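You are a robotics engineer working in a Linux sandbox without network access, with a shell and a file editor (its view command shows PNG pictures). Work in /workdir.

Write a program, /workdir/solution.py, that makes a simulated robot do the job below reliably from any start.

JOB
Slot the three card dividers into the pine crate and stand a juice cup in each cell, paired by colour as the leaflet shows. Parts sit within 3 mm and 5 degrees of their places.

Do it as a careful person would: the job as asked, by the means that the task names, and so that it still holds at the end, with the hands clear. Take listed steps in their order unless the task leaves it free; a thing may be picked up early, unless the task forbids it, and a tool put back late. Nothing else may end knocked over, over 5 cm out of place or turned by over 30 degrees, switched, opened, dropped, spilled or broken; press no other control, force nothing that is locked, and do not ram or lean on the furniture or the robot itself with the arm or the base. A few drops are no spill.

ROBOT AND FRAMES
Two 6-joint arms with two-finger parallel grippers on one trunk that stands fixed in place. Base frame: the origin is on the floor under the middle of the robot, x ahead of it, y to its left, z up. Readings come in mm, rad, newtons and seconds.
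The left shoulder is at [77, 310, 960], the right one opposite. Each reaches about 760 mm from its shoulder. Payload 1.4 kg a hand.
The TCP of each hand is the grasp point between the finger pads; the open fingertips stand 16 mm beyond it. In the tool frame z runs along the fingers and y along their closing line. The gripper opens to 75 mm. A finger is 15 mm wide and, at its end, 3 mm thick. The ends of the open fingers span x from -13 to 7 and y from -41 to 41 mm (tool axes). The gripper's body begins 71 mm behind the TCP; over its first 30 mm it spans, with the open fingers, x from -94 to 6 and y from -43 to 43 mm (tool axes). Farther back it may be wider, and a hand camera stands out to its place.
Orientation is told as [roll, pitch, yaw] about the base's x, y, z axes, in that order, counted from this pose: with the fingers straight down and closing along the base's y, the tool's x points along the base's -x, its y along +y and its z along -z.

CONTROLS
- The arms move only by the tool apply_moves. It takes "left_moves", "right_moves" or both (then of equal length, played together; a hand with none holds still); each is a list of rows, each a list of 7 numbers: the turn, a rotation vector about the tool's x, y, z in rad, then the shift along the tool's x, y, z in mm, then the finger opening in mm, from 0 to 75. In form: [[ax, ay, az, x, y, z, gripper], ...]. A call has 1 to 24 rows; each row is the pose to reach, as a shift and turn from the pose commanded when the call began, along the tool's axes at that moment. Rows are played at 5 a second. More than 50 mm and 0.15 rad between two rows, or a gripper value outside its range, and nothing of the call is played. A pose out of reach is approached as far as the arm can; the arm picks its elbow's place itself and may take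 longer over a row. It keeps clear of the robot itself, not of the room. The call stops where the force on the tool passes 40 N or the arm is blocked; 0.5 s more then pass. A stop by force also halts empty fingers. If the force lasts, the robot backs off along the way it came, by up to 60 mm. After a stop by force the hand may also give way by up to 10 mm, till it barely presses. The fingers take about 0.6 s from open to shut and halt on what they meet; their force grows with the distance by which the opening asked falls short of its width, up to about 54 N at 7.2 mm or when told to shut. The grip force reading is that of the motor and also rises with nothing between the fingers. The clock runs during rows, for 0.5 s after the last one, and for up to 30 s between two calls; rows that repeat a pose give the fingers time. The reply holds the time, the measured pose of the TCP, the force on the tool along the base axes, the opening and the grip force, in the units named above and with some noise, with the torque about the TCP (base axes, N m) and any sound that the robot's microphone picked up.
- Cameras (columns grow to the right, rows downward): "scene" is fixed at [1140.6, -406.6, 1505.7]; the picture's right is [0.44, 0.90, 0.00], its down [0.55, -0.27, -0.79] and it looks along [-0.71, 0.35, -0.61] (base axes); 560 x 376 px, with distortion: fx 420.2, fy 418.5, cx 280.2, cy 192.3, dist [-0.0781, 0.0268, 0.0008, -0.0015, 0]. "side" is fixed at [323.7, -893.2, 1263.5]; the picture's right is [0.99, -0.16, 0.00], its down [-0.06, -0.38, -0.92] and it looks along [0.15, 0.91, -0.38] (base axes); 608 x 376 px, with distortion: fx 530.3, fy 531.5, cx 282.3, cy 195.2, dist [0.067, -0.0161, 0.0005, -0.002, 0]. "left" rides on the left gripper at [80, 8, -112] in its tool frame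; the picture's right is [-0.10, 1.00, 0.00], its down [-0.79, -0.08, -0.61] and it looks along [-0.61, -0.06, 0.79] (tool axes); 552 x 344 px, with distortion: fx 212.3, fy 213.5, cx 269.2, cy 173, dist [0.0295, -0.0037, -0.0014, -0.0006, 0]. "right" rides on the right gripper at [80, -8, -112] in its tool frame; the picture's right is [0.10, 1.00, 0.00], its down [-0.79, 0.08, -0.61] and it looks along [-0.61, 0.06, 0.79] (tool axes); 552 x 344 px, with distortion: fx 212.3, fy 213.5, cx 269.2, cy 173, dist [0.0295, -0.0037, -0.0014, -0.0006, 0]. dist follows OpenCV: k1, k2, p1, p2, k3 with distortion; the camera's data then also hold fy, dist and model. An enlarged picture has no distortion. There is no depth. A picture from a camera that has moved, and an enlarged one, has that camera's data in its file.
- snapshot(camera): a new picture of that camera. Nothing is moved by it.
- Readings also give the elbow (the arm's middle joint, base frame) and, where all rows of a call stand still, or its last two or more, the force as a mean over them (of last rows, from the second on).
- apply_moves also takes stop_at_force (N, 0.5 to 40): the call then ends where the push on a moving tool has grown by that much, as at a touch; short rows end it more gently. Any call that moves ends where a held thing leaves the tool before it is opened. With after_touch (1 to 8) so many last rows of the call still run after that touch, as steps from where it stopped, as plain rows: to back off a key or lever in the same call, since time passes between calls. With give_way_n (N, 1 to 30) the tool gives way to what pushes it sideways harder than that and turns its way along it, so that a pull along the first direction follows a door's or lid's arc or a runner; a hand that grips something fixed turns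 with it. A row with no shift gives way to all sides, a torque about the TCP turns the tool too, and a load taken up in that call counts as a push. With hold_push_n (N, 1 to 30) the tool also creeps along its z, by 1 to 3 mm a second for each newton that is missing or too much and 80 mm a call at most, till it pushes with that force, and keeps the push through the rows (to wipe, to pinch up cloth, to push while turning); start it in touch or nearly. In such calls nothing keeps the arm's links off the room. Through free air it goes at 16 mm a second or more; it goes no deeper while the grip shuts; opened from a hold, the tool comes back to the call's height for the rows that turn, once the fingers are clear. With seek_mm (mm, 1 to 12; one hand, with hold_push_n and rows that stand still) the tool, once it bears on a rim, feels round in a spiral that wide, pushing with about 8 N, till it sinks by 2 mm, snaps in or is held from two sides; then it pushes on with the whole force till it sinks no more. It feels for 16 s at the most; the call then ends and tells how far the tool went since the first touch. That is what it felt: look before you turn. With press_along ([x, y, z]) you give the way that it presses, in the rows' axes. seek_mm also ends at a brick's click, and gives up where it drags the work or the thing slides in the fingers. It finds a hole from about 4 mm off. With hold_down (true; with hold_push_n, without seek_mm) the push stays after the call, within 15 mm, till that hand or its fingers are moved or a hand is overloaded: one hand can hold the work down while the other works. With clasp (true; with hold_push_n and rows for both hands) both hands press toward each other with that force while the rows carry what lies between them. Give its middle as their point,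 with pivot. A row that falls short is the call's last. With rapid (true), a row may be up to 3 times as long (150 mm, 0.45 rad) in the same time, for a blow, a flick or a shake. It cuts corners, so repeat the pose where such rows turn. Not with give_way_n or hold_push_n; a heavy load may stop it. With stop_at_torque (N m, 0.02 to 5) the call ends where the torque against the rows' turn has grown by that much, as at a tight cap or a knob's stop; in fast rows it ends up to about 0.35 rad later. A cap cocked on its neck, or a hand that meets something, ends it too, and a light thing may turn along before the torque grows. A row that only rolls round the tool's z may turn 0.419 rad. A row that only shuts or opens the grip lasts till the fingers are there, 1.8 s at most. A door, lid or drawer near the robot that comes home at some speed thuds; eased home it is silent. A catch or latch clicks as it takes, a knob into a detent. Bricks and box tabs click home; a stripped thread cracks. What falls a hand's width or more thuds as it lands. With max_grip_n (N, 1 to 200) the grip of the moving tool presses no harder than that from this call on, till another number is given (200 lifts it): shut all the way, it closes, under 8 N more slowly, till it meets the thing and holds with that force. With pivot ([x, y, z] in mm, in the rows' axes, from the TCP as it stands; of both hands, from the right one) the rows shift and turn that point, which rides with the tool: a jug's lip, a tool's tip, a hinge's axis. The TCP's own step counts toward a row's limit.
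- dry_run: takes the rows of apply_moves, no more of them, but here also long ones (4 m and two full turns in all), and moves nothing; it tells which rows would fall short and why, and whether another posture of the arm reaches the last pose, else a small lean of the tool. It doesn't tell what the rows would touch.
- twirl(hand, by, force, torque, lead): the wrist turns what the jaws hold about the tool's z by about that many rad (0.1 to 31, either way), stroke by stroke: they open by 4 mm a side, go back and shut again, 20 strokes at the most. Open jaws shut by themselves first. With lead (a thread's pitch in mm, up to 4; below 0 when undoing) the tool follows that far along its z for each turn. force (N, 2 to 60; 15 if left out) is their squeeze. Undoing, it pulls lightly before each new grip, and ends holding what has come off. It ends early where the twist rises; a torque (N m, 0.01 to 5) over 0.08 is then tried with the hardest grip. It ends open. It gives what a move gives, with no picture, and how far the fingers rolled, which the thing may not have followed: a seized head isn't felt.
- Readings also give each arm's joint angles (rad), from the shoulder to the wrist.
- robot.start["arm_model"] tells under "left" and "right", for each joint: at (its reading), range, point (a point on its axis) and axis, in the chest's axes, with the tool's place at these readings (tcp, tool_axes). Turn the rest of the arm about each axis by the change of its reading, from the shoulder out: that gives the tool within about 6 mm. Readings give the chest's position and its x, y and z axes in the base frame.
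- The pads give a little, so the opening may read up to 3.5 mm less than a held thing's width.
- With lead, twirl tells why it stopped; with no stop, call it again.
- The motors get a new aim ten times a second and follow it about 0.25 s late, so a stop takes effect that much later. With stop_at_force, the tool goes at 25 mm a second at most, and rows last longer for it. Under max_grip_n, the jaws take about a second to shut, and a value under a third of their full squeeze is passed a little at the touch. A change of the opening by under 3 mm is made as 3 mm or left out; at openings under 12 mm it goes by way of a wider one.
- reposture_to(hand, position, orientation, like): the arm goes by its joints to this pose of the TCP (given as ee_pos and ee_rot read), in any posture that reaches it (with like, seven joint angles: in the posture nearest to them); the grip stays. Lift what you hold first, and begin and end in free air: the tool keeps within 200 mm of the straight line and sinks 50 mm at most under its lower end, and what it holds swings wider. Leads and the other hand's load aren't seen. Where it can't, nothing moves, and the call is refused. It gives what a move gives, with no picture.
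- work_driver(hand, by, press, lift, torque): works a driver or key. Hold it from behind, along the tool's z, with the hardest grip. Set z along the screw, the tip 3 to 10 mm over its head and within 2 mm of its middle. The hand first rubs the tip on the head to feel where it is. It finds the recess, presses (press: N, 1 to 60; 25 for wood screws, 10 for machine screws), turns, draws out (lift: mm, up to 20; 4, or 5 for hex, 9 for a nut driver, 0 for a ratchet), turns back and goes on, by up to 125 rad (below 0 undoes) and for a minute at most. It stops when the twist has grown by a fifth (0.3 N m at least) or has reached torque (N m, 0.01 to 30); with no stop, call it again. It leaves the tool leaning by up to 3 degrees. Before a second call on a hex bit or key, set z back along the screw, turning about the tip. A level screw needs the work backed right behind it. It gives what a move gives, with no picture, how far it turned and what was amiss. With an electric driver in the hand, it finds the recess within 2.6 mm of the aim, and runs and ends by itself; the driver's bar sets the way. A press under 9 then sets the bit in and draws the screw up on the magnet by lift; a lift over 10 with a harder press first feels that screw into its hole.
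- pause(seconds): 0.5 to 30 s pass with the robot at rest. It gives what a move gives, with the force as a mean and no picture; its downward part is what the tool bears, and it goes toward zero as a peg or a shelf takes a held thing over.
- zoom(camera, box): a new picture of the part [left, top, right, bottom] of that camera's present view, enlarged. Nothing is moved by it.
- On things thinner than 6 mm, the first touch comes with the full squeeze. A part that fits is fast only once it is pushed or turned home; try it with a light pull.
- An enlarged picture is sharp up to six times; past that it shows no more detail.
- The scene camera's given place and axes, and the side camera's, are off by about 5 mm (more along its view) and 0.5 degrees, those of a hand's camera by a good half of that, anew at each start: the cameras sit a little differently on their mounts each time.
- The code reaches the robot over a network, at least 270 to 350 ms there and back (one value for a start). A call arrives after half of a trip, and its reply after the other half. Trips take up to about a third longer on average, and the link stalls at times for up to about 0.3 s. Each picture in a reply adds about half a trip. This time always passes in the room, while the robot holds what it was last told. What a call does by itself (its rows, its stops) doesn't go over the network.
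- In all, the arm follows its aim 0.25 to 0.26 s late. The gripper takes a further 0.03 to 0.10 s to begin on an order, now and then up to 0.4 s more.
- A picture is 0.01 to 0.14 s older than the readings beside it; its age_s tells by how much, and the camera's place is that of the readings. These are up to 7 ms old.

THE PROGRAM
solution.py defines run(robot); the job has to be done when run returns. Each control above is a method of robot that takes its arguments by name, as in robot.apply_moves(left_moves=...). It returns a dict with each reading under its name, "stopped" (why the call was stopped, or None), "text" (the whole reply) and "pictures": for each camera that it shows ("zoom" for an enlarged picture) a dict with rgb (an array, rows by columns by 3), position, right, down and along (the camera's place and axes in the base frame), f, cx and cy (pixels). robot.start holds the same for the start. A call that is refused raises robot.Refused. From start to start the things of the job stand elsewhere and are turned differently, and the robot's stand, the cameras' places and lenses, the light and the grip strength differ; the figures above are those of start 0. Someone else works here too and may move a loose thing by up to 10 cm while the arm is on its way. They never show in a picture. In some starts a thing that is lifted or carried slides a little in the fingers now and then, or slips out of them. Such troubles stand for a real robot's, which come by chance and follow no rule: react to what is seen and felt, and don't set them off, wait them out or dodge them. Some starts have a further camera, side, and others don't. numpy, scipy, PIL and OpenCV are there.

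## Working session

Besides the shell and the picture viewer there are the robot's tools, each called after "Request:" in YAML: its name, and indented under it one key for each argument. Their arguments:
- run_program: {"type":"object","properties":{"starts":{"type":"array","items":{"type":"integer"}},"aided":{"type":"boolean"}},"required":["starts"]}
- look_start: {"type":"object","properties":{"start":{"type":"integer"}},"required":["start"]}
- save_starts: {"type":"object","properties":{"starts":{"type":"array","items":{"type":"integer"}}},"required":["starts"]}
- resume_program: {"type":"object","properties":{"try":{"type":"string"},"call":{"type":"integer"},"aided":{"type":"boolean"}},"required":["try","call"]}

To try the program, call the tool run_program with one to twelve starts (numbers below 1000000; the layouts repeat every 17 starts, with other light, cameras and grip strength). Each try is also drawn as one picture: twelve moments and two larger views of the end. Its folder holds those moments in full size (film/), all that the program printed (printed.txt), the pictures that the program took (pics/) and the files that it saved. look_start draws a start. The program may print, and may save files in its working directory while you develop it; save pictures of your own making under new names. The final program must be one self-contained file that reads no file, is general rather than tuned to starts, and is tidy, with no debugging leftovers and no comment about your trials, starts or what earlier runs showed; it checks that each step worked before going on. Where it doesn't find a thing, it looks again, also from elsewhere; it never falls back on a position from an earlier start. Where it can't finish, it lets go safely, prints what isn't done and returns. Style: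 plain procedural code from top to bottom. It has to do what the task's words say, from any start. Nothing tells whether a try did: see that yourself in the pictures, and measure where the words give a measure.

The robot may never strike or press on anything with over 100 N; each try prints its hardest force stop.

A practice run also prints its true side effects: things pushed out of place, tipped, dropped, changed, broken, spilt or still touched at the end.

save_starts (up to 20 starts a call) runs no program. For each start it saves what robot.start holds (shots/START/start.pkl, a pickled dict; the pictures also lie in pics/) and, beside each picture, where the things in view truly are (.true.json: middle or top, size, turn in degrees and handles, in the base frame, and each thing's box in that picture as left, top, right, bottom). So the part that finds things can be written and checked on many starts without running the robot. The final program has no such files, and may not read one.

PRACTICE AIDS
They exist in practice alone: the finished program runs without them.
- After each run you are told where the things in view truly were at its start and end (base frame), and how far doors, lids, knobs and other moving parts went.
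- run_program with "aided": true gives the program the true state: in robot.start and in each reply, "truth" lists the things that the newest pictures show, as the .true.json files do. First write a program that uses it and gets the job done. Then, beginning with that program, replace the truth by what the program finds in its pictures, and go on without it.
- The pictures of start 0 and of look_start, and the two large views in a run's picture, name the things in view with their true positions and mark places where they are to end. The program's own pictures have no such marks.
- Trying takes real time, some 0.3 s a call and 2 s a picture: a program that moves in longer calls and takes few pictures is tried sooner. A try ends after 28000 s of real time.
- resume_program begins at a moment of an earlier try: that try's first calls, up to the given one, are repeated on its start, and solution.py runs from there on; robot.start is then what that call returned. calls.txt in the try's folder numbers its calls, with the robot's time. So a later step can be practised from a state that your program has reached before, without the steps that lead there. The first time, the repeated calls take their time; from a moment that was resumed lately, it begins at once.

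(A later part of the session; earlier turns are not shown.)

```bash
cd /workdir && cat dev/p5_look.py dev/p6_work.py
```

```text
# ---------------------------------------------------------------- keeping track of the things

RACK_PLACES = [shift(0, y, BOARD_TOP) for y in (60.0, 0.0, -60.0)]
CARDS = [LONG_CARD, SHORT_CARD, SHORT_CARD]


def apart(first, second):
    return np.linalg.norm(first[:2, 3] - second[:2, 3])


def rack_shape(taken):
    return joined((BOARD, np.eye(4)), *zip(CARDS[taken:], RACK_PLACES[taken:]))


def make_job(robot):
    """'seen' holds, for each arm, where it last saw a thing and how the arm then stood."""
    crate = dict(name="crate", body=CRATE, pose=None, patches=crate_patches, mark=(0, -CRATE_Y, 40),
                 half=(CRATE_X, CRATE_Y), seen={})
    rack = dict(name="dividers' board", body=rack_shape(0), pose=None, patches=rack_patches,
                mark=(0, -40, BOARD_TOP), half=(BOARD_X, BOARD_Y), seen={})
    return dict(left=make_arm(robot, "left"), right=make_arm(robot, "right"), crate=crate, rack=rack,
                cups=[], cards_in=[], cups_in={})


def expectation(arm, thing):
    """Where this arm should see the thing, and what share of the full doubt goes with that."""
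    frame, then = thing["seen"].get(arm["name"], (None, None))
    if frame is None or apart(frame, thing["pose"]) > 45:
        return thing["pose"], 1.0
    moved = twist_between(then, arm["read"])
    return frame, min(1.0, 0.15 + np.linalg.norm(moved[3:]) / 200 + np.linalg.norm(moved[:3]))


def posture_doubt(arm, frame, share):
    pivot = pose(carry(inverse(frame), tool_of(arm)[:3, 3]))
    return (doubt(3, 7, pivot) + doubt((0.1, 0.1, 3), (6, 6, 0.1))) * share ** 2


def best_fit(views, body, expected, spreads, others=(), patches=()):
    """Tries ever wider doubts till the fit is good."""
    best = None
    for spread in spreads:
        fit = locate(views, body, expected, spread, others, patches)
        if best is None or fit["match"] > best["match"] + 0.04:
            best = fit
        if best["match"] > GOOD_MATCH:
            break
    return best


def sight(arm, thing, riders=(), zoom_on=None):
    """Looks at a thing that stands on the table and updates its pose. Riders are shapes near it,
    with poses in its frame, that hinder the view. Gives the view, or None if the thing isn't there."""
    frame, share = expectation(arm, thing)
    body = dict(joined((thing["body"], np.eye(4)), *[(screen(rider), place) for rider, place in riders]),
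                round="colour" in thing)
    dots = thing["body"]["dots"] if zoom_on is None else zoom_on
    view = take_view(arm, carry(frame, dots), 8 + 20 * share)
    spreads = [posture_doubt(arm, frame, s) for s in ((share, 1.2) if share < 0.8 else (1.0, 1.6))]
    fit = best_fit([view], body, frame, spreads, (), patches_of(view, thing, frame))
    if fit["match"] < GOOD_MATCH and "mark" in thing:
        anywhere = spot_flat_thing(view, thing, body)
        if anywhere and anywhere["match"] > fit["match"] + 0.06:
            fit = anywhere
    if fit["match"] < FAIR_MATCH or fit["count"] < 25 or not stands_level(view, fit["pose"], frame[2, 3]):
        return None
    thing["pose"] = level_by(arm, view, fit["pose"], frame[2, 3])
    thing["seen"][arm["name"]] = (thing["pose"], arm["read"])
    return view


def lookouts(arm):
    """High poses from which a hand's camera overlooks the table."""
    side = arm["side"]
    first = (265, 290, 1050, 0, 16) if side > 0 else (265, -230, 1050, 0, 22)
    more = [(300, 260 * side, 1030, -30 * side, 18), (290, 370 * side, 1030, 15 * side, 15),
            (370, 330 * side, 1000, -15 * side, 20), (300, 200 * side, 1020, -45 * side, 5)]
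    return [tool_pose((x, y, z), heading, tilt) for x, y, z, heading, tilt in [first] + more]


def look_out(arm, index=0):
    arm["jaws"] = 75.0
    goal = lookouts(arm)[index]
    if np.linalg.norm(twist_between(tool_of(arm), goal) * (200, 200, 200, 1, 1, 1)) > 30:
        go(arm, goal, 960.0)


def find(thing, arms):
    """Searches the table for the crate or the dividers' board, from one lookout after another."""
    for index in range(5):
        for arm in arms:
            look_out(arm, index)
            fit = spot_flat_thing(take_view(arm), thing, thing["body"])
            if fit:
                thing["pose"] = levelled(fit["pose"])
                thing["seen"] = {arm["name"]: (thing["pose"], np.eye(4))}
                if sight(arm, thing):
                    return
    raise RuntimeError("the %s was not found" % thing["name"])


def cups_wanted(job, colour):
    return 2 - sum(cell[0] == colour for cell in job["cups_in"])


def note_cups(job, found):
    """Adds newly seen cups outside the crate; they replace older sightings."""
    to_crate = inverse(job["crate"]["pose"])
    found = [cup for cup in found if (np.abs((to_crate @ cup["pose"])[:2, 3]) > job["crate"]["half"]).any()]
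    older = [cup for cup in job["cups"] if all(apart(cup["pose"], new["pose"]) > 45 for new in found)]
    job["cups"] = [cup for colour in COLOURS
                   for cup in [c for c in found + older if c["colour"] == colour][:cups_wanted(job, colour)]]


def find_cups(job, index=0):
    """Looks for the cups in a whole picture, and then in an enlarged one."""
    arm = job["right"]
    look_out(arm, index)
    known = spot_cups(take_view(arm)) + job["cups"]
    if known:
        middle = np.median([cup["pose"][:3, 3] for cup in known], axis=0)
        around = corners(np.linspace(-150, 190, 9), np.linspace(-170, 170, 9), (0, CUP_HEIGHT))
        note_cups(job, spot_cups(take_view(arm, middle + around)))


# ---------------------------------------------------------------- taking hold, and sliding things nearer

PINCH_OPENING, PINCH_FORCE = 32.0, 20.0
WORK_SPOT = (340.0, 0.0, -90.0)


def dots_around(job, skip):
    things = [job["crate"], job["rack"], *job["cups"]]
    dots = [carry(thing["pose"], thing["body"]["dots"]) for thing in things if thing is not skip]
    dots += [carry(job["crate"]["pose"] @ place, CUP["dots"]) for place in job["cups_in"].values()]
    return np.concatenate(dots)


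def room_round(tool, opening, dots):
    """How far, at least, the hand stays from these dots."""
    dots = carry(inverse(tool), dots)
    return min((dots @ planes[:, :3].T + planes[:, 3]).max(1).min() for planes in hand_solids(opening))


def ease_of(arm, tools, opening, dots):
    """A mark for a way to take hold: 15 where reach and room are ample, below 0 where one is lacking."""
    reach = min(reach_left(arm, tool) for tool in tools)
    if reach < -40:
        return reach
    return min(15.0, reach / 2, *[room_round(tool, opening, dots) for tool in tools])


def floor_room(job, thing, route):
    """How far the thing's footprint stays from the other things' while it slides along the route."""
    dots = [carry(cup["pose"], circle(62, 0, 16)) for cup in job["cups"]]
    dots += [carry(other["pose"], dotted(rectangle(*other["half"], 0)))
             for other in (job["crate"], job["rack"]) if other is not thing]
    dots, stops = np.concatenate(dots), [thing["pose"]]
    for stop in route:
        stops += eased(stops[-1], stop, 30.0)
    return [(np.abs(carry(inverse(stop), dots)[:, :2]) - thing["half"]).max(1).min() for stop in stops]


def close_in(arm, thing, grip, opening, riders=()):
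    """Brings the open fingers to the grip, a tool pose in the thing's frame, looking again at each stage.
    Fails if the thing is no longer where it was."""
    arm["jaws"] = opening
    planned = thing["pose"]
    go(arm, within_reach(arm, shift(z=75) @ planned @ grip))
    if not sight(arm, thing, riders) or apart(planned, thing["pose"]) > 50:
        return False
    for _ in range(3):
        planned = thing["pose"]
        if not home_in(arm, shift(z=34) @ planned @ grip, 2.5) or not sight(arm, thing, riders):
            return False
        if apart(planned, thing["pose"]) > 25:
            return False
        if apart(planned, thing["pose"]) < 6:
            planned = thing["pose"]
            home_in(arm, shift(z=34) @ planned @ grip, 2.0)
            return sink(arm, planned @ grip, 7.0) and sight(arm, thing, riders) is not None \
                and apart(planned, thing["pose"]) < 6 and home_in(arm, thing["pose"] @ grip, 1.6)
    return False


def rise(arm, height, stride=14.0):
    start = tool_of(arm)
    return move(arm, shift(z=min(height, 32)) @ start, within_reach(arm, shift(z=height) @ start), stride=stride)


def back_off(arm, opening, height=70.0):
    set_jaws(arm, opening)
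    arm["load"] = None
    rise(arm, height)


def slide(arm, thing, grip, route):
    """Pinches the thing and draws it over the table through the route's poses."""
    if not close_in(arm, thing, grip, PINCH_OPENING):
        back_off(arm, PINCH_OPENING)
        return False
    set_jaws(arm, 0.0, max_grip_n=PINCH_FORCE)
    if 1 < arm["opening"] < WALL + 3:
        grip = inverse(thing["pose"]) @ tool_of(arm)
        move(arm, *[shift(z=1.5) @ stop @ grip for stop in route], stride=14.0)
        thing["pose"], thing["seen"] = levelled(tool_of(arm) @ inverse(grip)), {}
    back_off(arm, PINCH_OPENING)
    return sight(arm, thing) is not None


def plan_crate_route(job):
    crate, (x, y, yaw) = job["crate"], WORK_SPOT
    options = []
    for back in (0, 15, 30):
        for aside in (0, 20, -20, 40):
            for first in (0, 60, 120):
                route = [shift(-first) @ crate["pose"], on_table(x - back, y + aside, yaw)][first == 0:]
                room = floor_room(job, crate, route)
                mark = min(min(room) - min(room[0], 20), 0) + min(room[-1] - 25, 0)
                options.append((mark - 0.05 * back - 0.15 * abs(aside) - 0.01 * first, route))
    return max(options, key=lambda option: option[0])[1]


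def plan_crate_grip(job, route, arms):
    crate, height = job["crate"], CRATE_TOP - 2
    spots = [(x, WALL / 2 - CRATE_Y, heading) for x in (-72, 72) for heading in (0, 180)]
    spots += [(side * (CRATE_X - WALL / 2), -37, 90) for side in (-1, 1)]
    dots, options = dots_around(job, crate), []
    for arm in arms:
        for x, y, heading in spots:
            for tilt in (15, 25, 35):
                grip = tool_pose((x, y, height), heading, tilt)
                tools = [stop @ grip for stop in (shift(z=75) @ crate["pose"], crate["pose"], *route)]
                options.append((ease_of(arm, tools, PINCH_OPENING, dots) - 0.1 * tilt, arm, grip))
    return max(options, key=lambda option: option[0])[1:]


def other_arm(job, arm):
    return job["right"] if arm is job["left"] else job["left"]


def bring_crate(job, arms):
    """Slides the crate, with one of these free hands, to where both hands reach all of it from above."""
    crate = job["crate"]
    for _ in range(6):
        route = plan_crate_route(job)
        if apart(crate["pose"], route[-1]) < 40 and crate["pose"][0, 3] > 290 \
                and abs(wrapped(yaw_of(crate["pose"]) - WORK_SPOT[2])) < 14:
            return
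        arm, grip = plan_crate_grip(job, route, arms)
        for idle in arms:
            if idle is not arm:
                look_out(idle)
        if not slide(arm, crate, grip, route):
            find(crate, sorted(arms, key=lambda other: other is not arm))
    raise RuntimeError("the crate could not be brought within reach")
```

```bash
cd /workdir && cat dev/p7_set.py dev/p8_run.py
```

```text
# ---------------------------------------------------------------- setting a held part into the crate

def take_hold(arm, body, frame, force):
    """Shuts the fingers on a part that stands at this pose, and tells whether they have it."""
    set_jaws(arm, 0.0, max_grip_n=force)
    arm["load"] = dict(body=body, grip=inverse(tool_of(arm)) @ frame, gauged=False, source=tool_of(arm))
    return holds(arm)


def holds(arm):
    return 43 < arm["opening"] < 56 if arm["load"]["body"] is CUP else 1 < arm["opening"] < 6


def watch(job, helper, place):
    """Takes the free hand to where its camera sees this place in the crate, clear of the other hand."""
    helper["jaws"] = 75.0
    above = np.r_[(job["crate"]["pose"] @ place)[:2, 3], TABLE_Z + 240]
    goals = [tool_pose(above - spin(heading)[:3, 0] * 235, heading, 27.0)
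             for heading in -helper["side"] * np.arange(65, 101, 5)]
    goal = max(goals, key=lambda tool: min(reach_left(helper, tool), 15))
    if np.linalg.norm(twist_between(tool_of(helper), goal) * (200, 200, 200, 1, 1, 1)) > 20:
        go(helper, goal, 960.0)


def contents(job, skip=None):
    return [(CUP, place) for cell, place in job["cups_in"].items() if cell != skip]


def two_views(job, arm, body, place, skip=None):
    """Both hands' views of the crate and of a part at this place (crate frame), set in one frame."""
    crate, helper = job["crate"], other_arm(job, arm)
    own = sight(arm, crate, contents(job, skip) + [(body, place)], np.r_[CRATE["dots"], carry(place, body["dots"])])
    if own is None:
        return None
    frame, hand = crate["pose"], shape([], hand_solids(arm["opening"]))
    tool = inverse(frame) @ tool_of(arm)
    if arm["load"]:
        place = tool @ arm["load"]["grip"]
    other = sight(helper, crate, contents(job, skip) + [(body, place), (hand, tool)],
                  np.r_[CRATE["dots"], carry(place, body["dots"])])
    if other is None:
        return [own]
    other["pose"] = frame @ inverse(crate["pose"]) @ other["pose"]
    other["own"] += [planes @ inverse(tool_of(arm)) @ other["pose"] for planes in hand["solids"]]
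    crate["pose"] = frame
    return [other, own]


def hindrances(job, skip=None):
    frame = job["crate"]["pose"]
    return [(job["crate"]["body"], frame)] + [(body, frame @ place) for body, place in contents(job, skip)]


def held_place(job, arm):
    return inverse(expectation(arm, job["crate"])[0]) @ tool_of(arm) @ arm["load"]["grip"]


def gauge(job, arm):
    """Finds the held part in the hand, and gives its pose in the crate's frame, or None."""
    load = arm["load"]
    views = holds(arm) and two_views(job, arm, load["body"], held_place(job, arm))
    if not views:
        return None
    held, pivot = tool_of(arm) @ load["grip"], inverse(load["grip"])
    spreads = [doubt((0.4, 1, 0.4), 1.0, pivot), doubt((1.5, 3, 1.5), 4.0, pivot), doubt((2, 9, 2), (8, 4, 8), pivot)]
    fit = best_fit(views, load["body"], held, spreads[not load["gauged"]:], hindrances(job))
    if fit["match"] < FAIR_MATCH:
        return None
    load["grip"], load["gauged"] = inverse(tool_of(arm)) @ fit["pose"], True
    return held_place(job, arm)


def miss_of(body, place, goal):
    """The largest miss of any of the part's edges: sideways, and in height."""
    if place is None:
        return np.inf, np.inf
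    miss = carry(place, body["dots"]) - carry(goal, body["dots"])
    return np.linalg.norm(miss[:, :2], axis=1).max(), np.abs(miss[:, 2]).max()


def tool_for(job, arm, place):
    return expectation(arm, job["crate"])[0] @ place @ inverse(arm["load"]["grip"])


def align(job, arm, goal, tolerance, limit):
    """Looks and corrects till the held part hangs at the goal (crate frame). Gives up if it misses
    by more than the limit, since something may then be in the way."""
    for _ in range(6):
        aside, in_height = miss_of(arm["load"]["body"], gauge(job, arm), goal)
        if aside < tolerance and in_height < tolerance + 1.2:
            return True
        if max(aside, in_height) > limit or not home_in(arm, tool_for(job, arm, goal), max(0.8, tolerance / 4)):
            return False
        tolerance *= 1.12
    return False


def hover(job, arm, seat, height):
    """Carries the held part over its seat, with the other hand looking on."""
    watch(job, other_arm(job, arm), seat)
    goal = shift(z=height) @ seat
    tool = tool_for(job, arm, goal)
    return go(arm, tool, max(tool[2, 3], 900.0)) and align(job, arm, goal, 12.0, 70.0)


def withdraw(job, arm, height):
    """Lifts the held part straight up till its foot is this high over the table."""
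    foot = carry(tool_of(arm) @ arm["load"]["grip"], arm["load"]["body"]["dots"])[:, 2].min()
    rise(arm, max(TABLE_Z + height - foot, 5.0), 8.0)


def regain_crate(job, arm):
    """The laden hand waits aside while the free one finds the crate and brings it back if need be."""
    helper, tool = other_arm(job, arm), tool_of(arm)
    look_out(helper)
    move(arm, within_reach(arm, pose((350.0, 210.0 * arm["side"], max(tool[2, 3], 950.0)), tool[:3, :3])))
    find(job["crate"], (helper,))
    bring_crate(job, (helper,))
    job["crate"]["seen"].pop(arm["name"], None)


def standing_place(job, views, body, place, skip=None):
    """Where a part that was let go stands in the crate, or None."""
    frame = job["crate"]["pose"]
    fit = best_fit(views, body, frame @ place, [doubt(0.6, (2, 2, 0.6)), doubt(4, 6)], hindrances(job, skip))
    return inverse(frame) @ fit["pose"] if fit["match"] > FAIR_MATCH else None


def inspect(job, arm, body, place):
    for _ in range(2):
        views = two_views(job, arm, body, place)
        found = views and standing_place(job, views, body, place)
        if found is not None:
            return found
        rise(arm, 25.0)
    return None


def take_again(job, arm, body, place, grip, opening, force):
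    """Takes hold of a part that stands in the crate."""
    crate = job["crate"]
    if close_in(arm, crate, place @ grip, opening, contents(job) + [(body, place)]) \
            and take_hold(arm, body, crate["pose"] @ place, force):
        return True
    back_off(arm, opening)
    return False


# ---------------------------------------------------------------- the dividers

CARD_PLACES = [shift(z=FLOOR), shift(PITCH / 2, 0, FLOOR) @ spin(90), shift(-PITCH / 2, 0, FLOOR) @ spin(90)]
CARD_NAMES = ["long divider", "first short divider", "second short divider"]
CARD_GRIPS = [tool_pose((x, 0, CARD_HEIGHT - 6), 0, 15) for x in (0, -36, -36)]


def plan_card_grip(job, index, frame):
    """The better of the two ways round to take a card, if its board stands at this pose."""
    dots, options = dots_around(job, job["rack"]), []
    for flip in (0, 180):
        grip = RACK_PLACES[index] @ spin(flip) @ CARD_GRIPS[index]
        tools = [frame @ grip, shift(z=45) @ frame @ grip]
        options.append((ease_of(job["left"], tools, PINCH_OPENING, dots) - 0.01 * flip, grip))
    return max(options, key=lambda option: option[0])


def slide_rack(job, goal):
    """Draws the dividers' board by its nearest card."""
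    arm, rack = job["left"], job["rack"]
    dots, options = dots_around(job, rack), []
    for flip in (0, 180):
        for x in (-35, 0, 35):
            for tilt in (5, 15, 25):
                grip = RACK_PLACES[2] @ spin(flip) @ tool_pose((x, 0, CARD_HEIGHT - 8), 0, tilt)
                tools = [stop @ grip for stop in (rack["pose"], shift(z=34) @ rack["pose"], goal)]
                ease = ease_of(arm, tools, PINCH_OPENING, dots)
                options.append((ease - 0.1 * abs(x) - 0.1 * abs(tilt - 15), grip))
    if not slide(arm, rack, max(options, key=lambda option: option[0])[1], [goal]):
        find(rack, (arm,))


def bring_rack(job, index):
    """Slides the dividers' board nearer if this card is out of reach."""
    rack = job["rack"]
    for _ in range(3):
        if plan_card_grip(job, index, rack["pose"])[0] > 0:
            return
        options = []
        for length in range(20, 190, 15):
            for bearing in bearing_of(job["left"], rack["pose"]) + np.array([0, -20, 20]):
                goal = pose(spin(bearing)[:3, 0] * -length) @ rack["pose"]
                ease = min(plan_card_grip(job, index, goal)[0], floor_room(job, rack, [goal])[-1] - 20, 7)
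                options.append((ease - 0.02 * length, goal))
        rack.setdefault("home", rack["pose"])
        slide_rack(job, max(options, key=lambda option: option[0])[1])


def return_rack(job):
    """Slides the board back to where it stood, while it still has a card to hold it by."""
    rack = job["rack"]
    for _ in range(3):
        if "home" not in rack or apart(rack["pose"], rack["home"]) < 25:
            return
        away = rack["pose"][:3, 3] - rack["home"][:3, 3]
        slide_rack(job, pose(away * 10 / np.linalg.norm(away)) @ rack["home"])


def take_card(job, index):
    arm, rack = job["left"], job["rack"]
    for _ in range(5):
        if index < 2:
            bring_rack(job, index)
        else:
            return_rack(job)
        grip = plan_card_grip(job, index, rack["pose"])[1]
        if close_in(arm, rack, grip, PINCH_OPENING) \
                and take_hold(arm, CARDS[index], rack["pose"] @ grip @ inverse(CARD_GRIPS[index]), PINCH_FORCE) \
                and rise(arm, 32.0, 8.0) and holds(arm):
            rack["body"] = rack_shape(index + 1)
            return
        back_off(arm, PINCH_OPENING)
        find(rack, (arm,))
    raise RuntimeError("the %s could not be taken" % CARD_NAMES[index])


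def lower_card(job, index):
    """Lowers the held card from over the crate. Tells whether it is so deep in its grooves that it can be let go."""
    arm, body, seat = job["left"], CARDS[index], CARD_PLACES[index]
    if index > 0:
        over_long_card = shift(z=CARD_HEIGHT + 5) @ seat
        home_in(arm, tool_for(job, arm, over_long_card), 1.2)
        if not align(job, arm, over_long_card, 2.0, 15.0) or not sink(arm, tool_for(job, arm, shift(z=51) @ seat)):
            return False
    over_grooves = shift(z=50) @ seat
    home_in(arm, tool_for(job, arm, over_grooves), 0.9)
    if not align(job, arm, over_grooves, 1.4, 8.0 if index else 15.0):
        return False
    if index == 0:
        in_grooves = shift(z=32) @ seat
        sink(arm, tool_for(job, arm, in_grooves), 4.0)
        aside, in_height = miss_of(body, gauge(job, arm), in_grooves)
        if aside > 3.5 or in_height > 8:
            return False
    sink(arm, tool_for(job, arm, shift(z=1) @ seat), 4.0)
    aside, in_height = miss_of(body, gauge(job, arm), seat)
    return aside < 5 and in_height < 28


def insert_card(job, index):
    """Slots the held card in, lets go, and takes it up again if it isn't home. Fails if it is lost."""
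    arm, body, seat = job["left"], CARDS[index], CARD_PLACES[index]
    for _ in range(6):
        if not hover(job, arm, seat, 88.0 if index else 72.0):
            if not holds(arm):
                return False
            withdraw(job, arm, 105.0)
            regain_crate(job, arm)
            continue
        if lower_card(job, index):
            place = held_place(job, arm)
            back_off(arm, 24.0, 45.0)
            place = inspect(job, arm, body, place if place[2, 3] > FLOOR + 28 else seat)
            if max(miss_of(body, place, seat)) < 2.6:
                return True
            if place is None or not take_again(job, arm, body, place, CARD_GRIPS[index], 24.0, PINCH_FORCE):
                return False
        withdraw(job, arm, 85.0)
    raise RuntimeError("the %s would not go into its grooves" % CARD_NAMES[index])


def fit_cards(job):
    for index in range(3):
        take_card(job, index)
        if not insert_card(job, index):
            raise RuntimeError("the %s was lost" % CARD_NAMES[index])
        job["cards_in"].append((CARDS[index], CARD_PLACES[index]))
        job["crate"]["body"] = joined((CRATE, np.eye(4)), *job["cards_in"])


# ---------------------------------------------------------------- the cups

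CUP_OPENING, CELL_OPENING, CUP_FORCE, CELL_HEADING = 70.0, 63.0, 10.0, 135.0
CELLS = [(colour, row) for row in (1, -1) for colour in COLOURS]


def cell_place(cell):
    """Seen from the label's side, the leaflet has teal on the left, yellow in the middle, orange on the right."""
    return shift((COLOURS.index(cell[0]) - 1) * PITCH, cell[1] * PITCH / 2, FLOOR) @ spin(CELL_HEADING)


def cup_grip(tilt):
    """The fingers' ends on the cup's top part, clear of the dividers when it stands in its cell."""
    return tool_pose((0, 0, CUP_HEIGHT - 13), 0, tilt) @ shift(1, 0, -8)


def cell_tilts(job, cell):
    """The tilts of the hand with which it reaches this cell."""
    seat = job["crate"]["pose"] @ cell_place(cell)
    reach = {tilt: min(reach_left(job["right"], shift(z=z) @ seat @ cup_grip(tilt)) for z in (0, 105))
             for tilt in range(15, 56, 5)}
    return [tilt for tilt in reach if reach[tilt] >= min(20, max(reach.values()))]


def plan_cup_grip(job, cup, cell):
    """Gives the mark, the heading and the tilt with which to take the cup and set it into the cell."""
    arm, dots, options = job["right"], dots_around(job, cup), []
    spot, bearing = pose(cup["pose"][:3, 3]), bearing_of(arm, cup["pose"])
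    for tilt in cell_tilts(job, cell):
        for swing in range(-75, 76, 15):
            tool = spot @ spin(bearing + swing) @ cup_grip(tilt)
            ease = ease_of(arm, [tool, shift(z=60) @ tool], CUP_OPENING, dots)
            options.append((min(ease, 9) - 0.06 * abs(tilt - 20) - 0.03 * abs(swing), bearing + swing, tilt))
    return max(options)


def take_cup(job):
    """Takes the nearest cup and tells its cell; the far row is filled first."""
    arm = job["right"]
    for attempt in range(8):
        if not job["cups"]:
            find_cups(job, attempt % 5)
            continue
        cup = min(job["cups"], key=lambda cup: np.linalg.norm(cup["pose"][:2, 3] - arm["base"][:2]))
        cell = next(cell for cell in CELLS if cell[0] == cup["colour"] and cell not in job["cups_in"])
        _, heading, tilt = plan_cup_grip(job, cup, cell)
        cup["pose"], cup["seen"] = pose(cup["pose"][:3, 3]) @ spin(heading), {}
        job["cups"] = [other for other in job["cups"] if other is not cup]
        riders = [(CUP, inverse(cup["pose"]) @ other["pose"]) for other in job["cups"]]
        if close_in(arm, cup, cup_grip(tilt), CUP_OPENING, riders) and take_hold(arm, CUP, cup["pose"], CUP_FORCE) \
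                and rise(arm, 60.0, 12.0) and holds(arm):
            return cell
        back_off(arm, CUP_OPENING)
        find_cups(job)
    raise RuntimeError("no further cup could be taken")


def release_cup(job, cell):
    """Centres the held cup on the floor of its cell, lets go, and notes where it stands."""
    arm, seat = job["right"], cell_place(cell)
    home_in(arm, tool_for(job, arm, shift(z=1.5) @ seat), 0.8)
    if not align(job, arm, shift(z=1.5) @ seat, 1.2, 12.0):
        return False
    back_off(arm, CELL_OPENING, 45.0)
    place = inspect(job, arm, CUP, seat)
    job["cups_in"][cell] = seat if place is None else place
    return True


def stand_cup(job, cell):
    """Sets the held cup into its cell. Fails if it is lost."""
    arm, seat = job["right"], cell_place(cell)
    for _ in range(5):
        if not hover(job, arm, seat, 100.0):
            if not holds(arm):
                return False
            withdraw(job, arm, 115.0)
            regain_crate(job, arm)
            continue
        home_in(arm, tool_for(job, arm, shift(z=72) @ seat), 1.5)
        if sink(arm, tool_for(job, arm, shift(z=3) @ seat), 8.0) and release_cup(job, cell):
            return True
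        withdraw(job, arm, 106.0)
    raise RuntimeError("a %s cup would not go into its cell" % cell[0])


def cup_miss(job, cell):
    return apart(job["cups_in"][cell], cell_place(cell))


def adjust_cup(job, cell):
    """Takes a cup that stands off the middle of its cell again, and centres it."""
    arm = job["right"]
    watch(job, job["left"], cell_place(cell))
    place = job["cups_in"].pop(cell)
    upright = pose(place[:3, 3]) @ spin(CELL_HEADING)
    if not take_again(job, arm, CUP, upright, cup_grip(cell_tilts(job, cell)[0]), CELL_OPENING + 4, CUP_FORCE):
        job["cups_in"][cell] = place
        return
    rise(arm, 3.0)
    if not release_cup(job, cell):
        withdraw(job, arm, 106.0)
        stand_cup(job, cell)


def check_cups(job):
    """Looks at all the cups in the crate from both sides, and gives the cells whose cups are off centre."""
    arm, middle = job["right"], shift(z=FLOOR)
    for hand in (job["left"], arm):
        watch(job, hand, middle)
    views = two_views(job, arm, shape([], []), middle)
    if views is None:
        find(job["crate"], (arm, job["left"]))
        return None
    for cell, place in job["cups_in"].items():
        found = standing_place(job, views, CUP, place, cell)
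        if found is not None:
            job["cups_in"][cell] = found
    return [cell for cell in job["cups_in"] if cup_miss(job, cell) > 2.2]


def stand_cups(job):
    for _ in range(len(CELLS) + 4):
        if len(job["cups_in"]) == len(CELLS):
            break
        cell = take_cup(job)
        if not stand_cup(job, cell):
            back_off(job["right"], CUP_OPENING, 20.0)
            find_cups(job)
        for _ in range(2):
            if cell in job["cups_in"] and cup_miss(job, cell) > 1.9:
                adjust_cup(job, cell)
    for _ in range(3):
        off_centre = check_cups(job)
        if off_centre == []:
            return
        for cell in off_centre or ():
            adjust_cup(job, cell)
    raise RuntimeError("not all cups stand in the middle of their cells")


# ---------------------------------------------------------------- the job

def do_job(job):
    left, right = job["left"], job["right"]
    look_out(left)
    look_out(right)
    find(job["crate"], (left, right))
    find(job["rack"], (left,))
    find_cups(job)
    bring_crate(job, (left, right))
    look_out(right)
    if left["name"] not in job["crate"]["seen"]:
        find(job["crate"], (left,))
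    fit_cards(job)
    look_out(left)
    find_cups(job)
    stand_cups(job)


def run(robot):
    job = make_job(robot)
    try:
        do_job(job)
    except RuntimeError as trouble:
        print("Not done:", trouble)
```

```bash
cd /workdir && cat dev/dbg.py build.sh sumlog.py mont.py dev/tools.py
```

```text
# ======== development only
import pickle, time, os, traceback
np.set_printoptions(suppress=True, precision=1, linewidth=200)
_LOG = open('log.txt', 'w'); _N = [0]; _TRUTH = {}; _T0 = time.time(); _JOB = [None]; _CALL = [0]
def log(*a): print(*a, file=_LOG, flush=True)
def _p(T): return f"({T[0,3]:.1f},{T[1,3]:.1f},{T[2,3]:.1f} r{np.degrees(turn_of(T))})"
def _w(T): return f"({T[0,3]:.0f},{T[1,3]:.0f},{T[2,3]:.0f} y{yaw_of(T):.1f})"
def _t(T): return f"({T[0,3]:.0f},{T[1,3]:.0f},{T[2,3]:.0f} h{heading_of(T):.0f} t{180-lean_of(T):.0f})"
class _Spy:
    def __init__(s, r): s._r = r; s.start = r.start; s.Refused = r.Refused
    def __getattr__(s, n):
        f = getattr(s._r, n)
        def g(**k):
            r = f(**k); _CALL[0] += 1
            if r.get('truth'): _TRUTH['now'] = r['truth']
            if r.get('stopped'): log('   !! STOP', _CALL[0], r['stopped'], r['text'][:400].replace('\n', ' | '))
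            for l in r['text'].split('\n'):
                if 'sound' in l.lower() or 'hear' in l.lower(): log('   !! ', _CALL[0], l[:200])
            if n == 'apply_moves': _TRUTH['last'] = r
            return r
        return g
_best_fit = best_fit
def best_fit(views, body, expected, spreads, others=(), patches=()):
    fit = _best_fit(views, body, expected, spreads, others, patches); _N[0] += 1
    ims = []
    for v in views:
        im = v['rgb'][:, :, ::-1].copy()
        for u in pixels_of(v, carry(fit['pose'], outline(v, body, fit['pose'], others, 7)[0])):
            cv2.circle(im, (int(round(u[0])), int(round(u[1]))), 0, (255, 255, 0), -1)
        ims.append(im)
    cv2.imwrite(f'f{_N[0]:03d}.jpg', np.hstack(ims), [1, 93])
    d = twist_between(expected, fit['pose'])
    log(f"      f{_N[0]} c{_CALL[0]} m{fit['match']:.2f} col{fit['colour']:.2f} n{fit['count']} d{np.degrees(d[:3])}{d[3:]}")
    if _KEEP or fit['match'] < 0.47: pickle.dump(dict(views=[{k: x for k, x in v.items() if k not in ('log', 'edges', 'colours')} for v in views], body=body, expected=expected, spreads=spreads, others=others, fit=fit), open(f'f{_N[0]:03d}.pkl', 'wb'))
    return fit
_KEEP = False
def _wrap(name, after=None, before=None):
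    f = globals()[name]
    def g(*a, **k):
        if before: log(before(*a, **k))
        r = f(*a, **k)
        if after: log(after(r, *a, **k))
        return r
    globals()[name] = g
_wrap('sight', lambda r, arm, th, *a, **k: f"    sight {arm['name']} {th['name']} {'OK' if r else 'FAILED'} {_w(th['pose'])} tool{_t(tool_of(arm))} slant{np.degrees(turn_of(arm['slant']))} lift{arm['lift']:.1f}")
_wrap('gauge', lambda r, job, arm: f"  gauge {_p(r) if r is not None else None} grip{_p(arm['load']['grip']@spin(0))} F{np.array(_TRUTH['last'][arm['name']+'_wrist_force'])} op{arm['opening']:.1f}")
_wrap('standing_place', lambda r, *a, **k: f"  inspect {_p(r) if r is not None else None}")
_wrap('set_jaws', lambda r, arm, o, **k: f"  jaws {arm['name']} {o} -> {arm['opening']:.1f} c{_CALL[0]} grip {_TRUTH['last'][arm['name']+'_grip_force']} F{np.array(_TRUTH['last'][arm['name']+'_wrist_force'])}")
_wrap('home_in', lambda r, arm, goal, *a: f"    home c{_CALL[0]} {r} miss{twist_between(tool_of(arm), goal) * (57.3,57.3,57.3,1,1,1)} reach{reach_left(arm, goal):.0f}")
_wrap('sink', lambda r, arm, goal, *a: f"    sink c{_CALL[0]} {r} miss{(tool_of(arm)[:3,3]-goal[:3,3])} F{np.array(_TRUTH['last'][arm['name']+'_wrist_force'])}")
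_wrap('plan_cup_grip', lambda r, job, cup, cell: f"  plan {cell} {_w(cup['pose'])} {np.array(r)}")
_wrap('note_cups', lambda r, job, found: '  cups ' + ' '.join(f"{c['colour'][0]}({c['pose'][0,3]:.0f},{c['pose'][1,3]:.0f}){c['merit']:.2f}" for c in job['cups']) + f' of {len(found)}')
_wrap('slide', lambda r, arm, th, grip, route: f"slide done {r}", lambda arm, th, grip, route: f"slide c{_CALL[0]} {arm['name']} {th['name']} grip{_t(grip)} " + ' '.join(_w(s) for s in route))
_wrap('find', None, lambda th, arms: f"find c{_CALL[0]} {th['name']}")
for _n in _STEPS if '_STEPS' in globals() else ('take_card', 'insert_card', 'take_cup', 'stand_cup', 'lower_card', 'adjust_cup', 'check_cups', 'take_again', 'regain_crate', 'withdraw'):
    if _n in globals(): _wrap(_n, None, lambda job, *a, _n=_n: f"{_n} c{_CALL[0]} {[x for x in a if isinstance(x, (int, tuple, str))]} t={time.time()-_T0:.0f}")
_run = run
def run(robot):
    try: _run(_Spy(robot))
    except Exception: log(traceback.format_exc()); raise
    log(f'end t={time.time()-_T0:.0f} calls {_CALL[0]} fits {_N[0]}')
#!/bin/sh
cd /workdir
if [ "$1" = final ]; then cat dev/p[1-9]_*.py > solution.py; else cat dev/p[1-9]_*.py dev/dbg.py > solution.py; fi
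python3 -m pyflakes solution.py 2>/dev/null; python3 -c "import ast;ast.parse(open('solution.py').read())"
import sys,glob,re
for d in sorted(glob.glob(f'runs/{sys.argv[1]}_*'),key=lambda s:int(s.split('start')[1])):
    L=open(d+'/log.txt').read().split('\n'); ms=[float(m) for l in L for m in re.findall(r' m(0\.\d+)',l)]
    print(d[5:],L[-2][:60],f'min m {min(ms):.2f}, <.47: {sum(m<.47 for m in ms)}, gauges {sum("gauge" in l for l in L)}')
    for i,l in enumerate(L):
        big=False
        m=re.search(r'f\d+ c.*d\[(.*)\]\[(.*)\]',l)
        if m:
            t=[float(x) for x in m.group(2).split()]; r=[float(x) for x in m.group(1).split()]
            big=max(map(abs,t))>19 or max(map(abs,r))>6.5 or float(re.search(r' m(0\.\d+)',l).group(1))<.43
        if big: print('   ',l.strip()[:90],'|',L[i+1].strip()[:45])
        elif re.search(r'FAILED|!!|done False|None|Trace|Error|sink c\d+ False|adjust|regain|withdraw|take_again|home c\d+ False',l) or (l.startswith('find') and i>8): print('   ',l.strip()[:int(sys.argv[2]) if len(sys.argv)>2 else 150])
import sys,cv2,numpy as np
def mont(fs,out,cols=3,scale=1.0,label=True):
    ims=[]
    for f in fs:
        im=cv2.imread(f) if isinstance(f,str) else f
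        if scale!=1: im=cv2.resize(im,None,fx=scale,fy=scale,interpolation=cv2.INTER_CUBIC if scale>1 else cv2.INTER_AREA)
        if label and isinstance(f,str): cv2.putText(im,f.split('/')[-1][:-4],(3,12),0,0.45,(255,0,255),1)
        ims.append(im)
    H=max(i.shape[0] for i in ims); W=max(i.shape[1] for i in ims)
    rows=(len(ims)+cols-1)//cols
    M=np.zeros((rows*H,min(cols,len(ims))*W,3),np.uint8)
    for k,im in enumerate(ims): M[k//cols*H:k//cols*H+im.shape[0],k%cols*W:k%cols*W+im.shape[1]]=im
    cv2.imwrite(out,M)
if __name__=='__main__':
    mont(sys.argv[3:],'v/a.png',int(sys.argv[1]),float(sys.argv[2]))
import sys,json,pickle,glob,time,os
sys.path.insert(0,'/workdir')
from mont import mont
def load_parts(g,*names):
    for n in names: exec(compile(open(f'/workdir/dev/{n}.py').read(),n,'exec'),g)
load_parts(globals(),*[os.path.basename(f)[:-3] for f in sorted(glob.glob('/workdir/dev/p[1-9]_*.py'))])
np.set_printoptions(suppress=True,precision=2,linewidth=200)
def loadpic(f):
    p=json.load(open(f[:-4]+'.json')); p['rgb']=cv2.imread(f)[:,:,::-1].copy(); return p
def draw(view,items,im=None,sc=1,col=(255,255,0),spacing=4):
    if im is None: im=cv2.resize(view['rgb'][:,:,::-1].copy(),None,fx=sc,fy=sc,interpolation=cv2.INTER_CUBIC)
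    for k,(b,T) in enumerate(items):
        P,_=outline(view,b,T,items[:k]+items[k+1:],spacing)
        for u in (pixels_of(view,carry(T,P))+.5)*sc-.5:
            cv2.circle(im,(int(round(u[0])),int(round(u[1]))),0,col,-1)
    return im
def ray_to(view,u,T,axis,val):
    c=inverse(T)@view['pose']; d=c[:3,:3]@np.r_[(np.array(u)-view['centre'])/view['focal'],1]
    return c[:3,3]+d*(val-c[axis,3])/d[axis]

def relog(v):
    v=dict(v); v.pop('edges',None); v.pop('colours',None); v['log']=cv2.GaussianBlur(np.log(v['rgb'].astype(np.float32)+20),(0,0),0.7); return v
```

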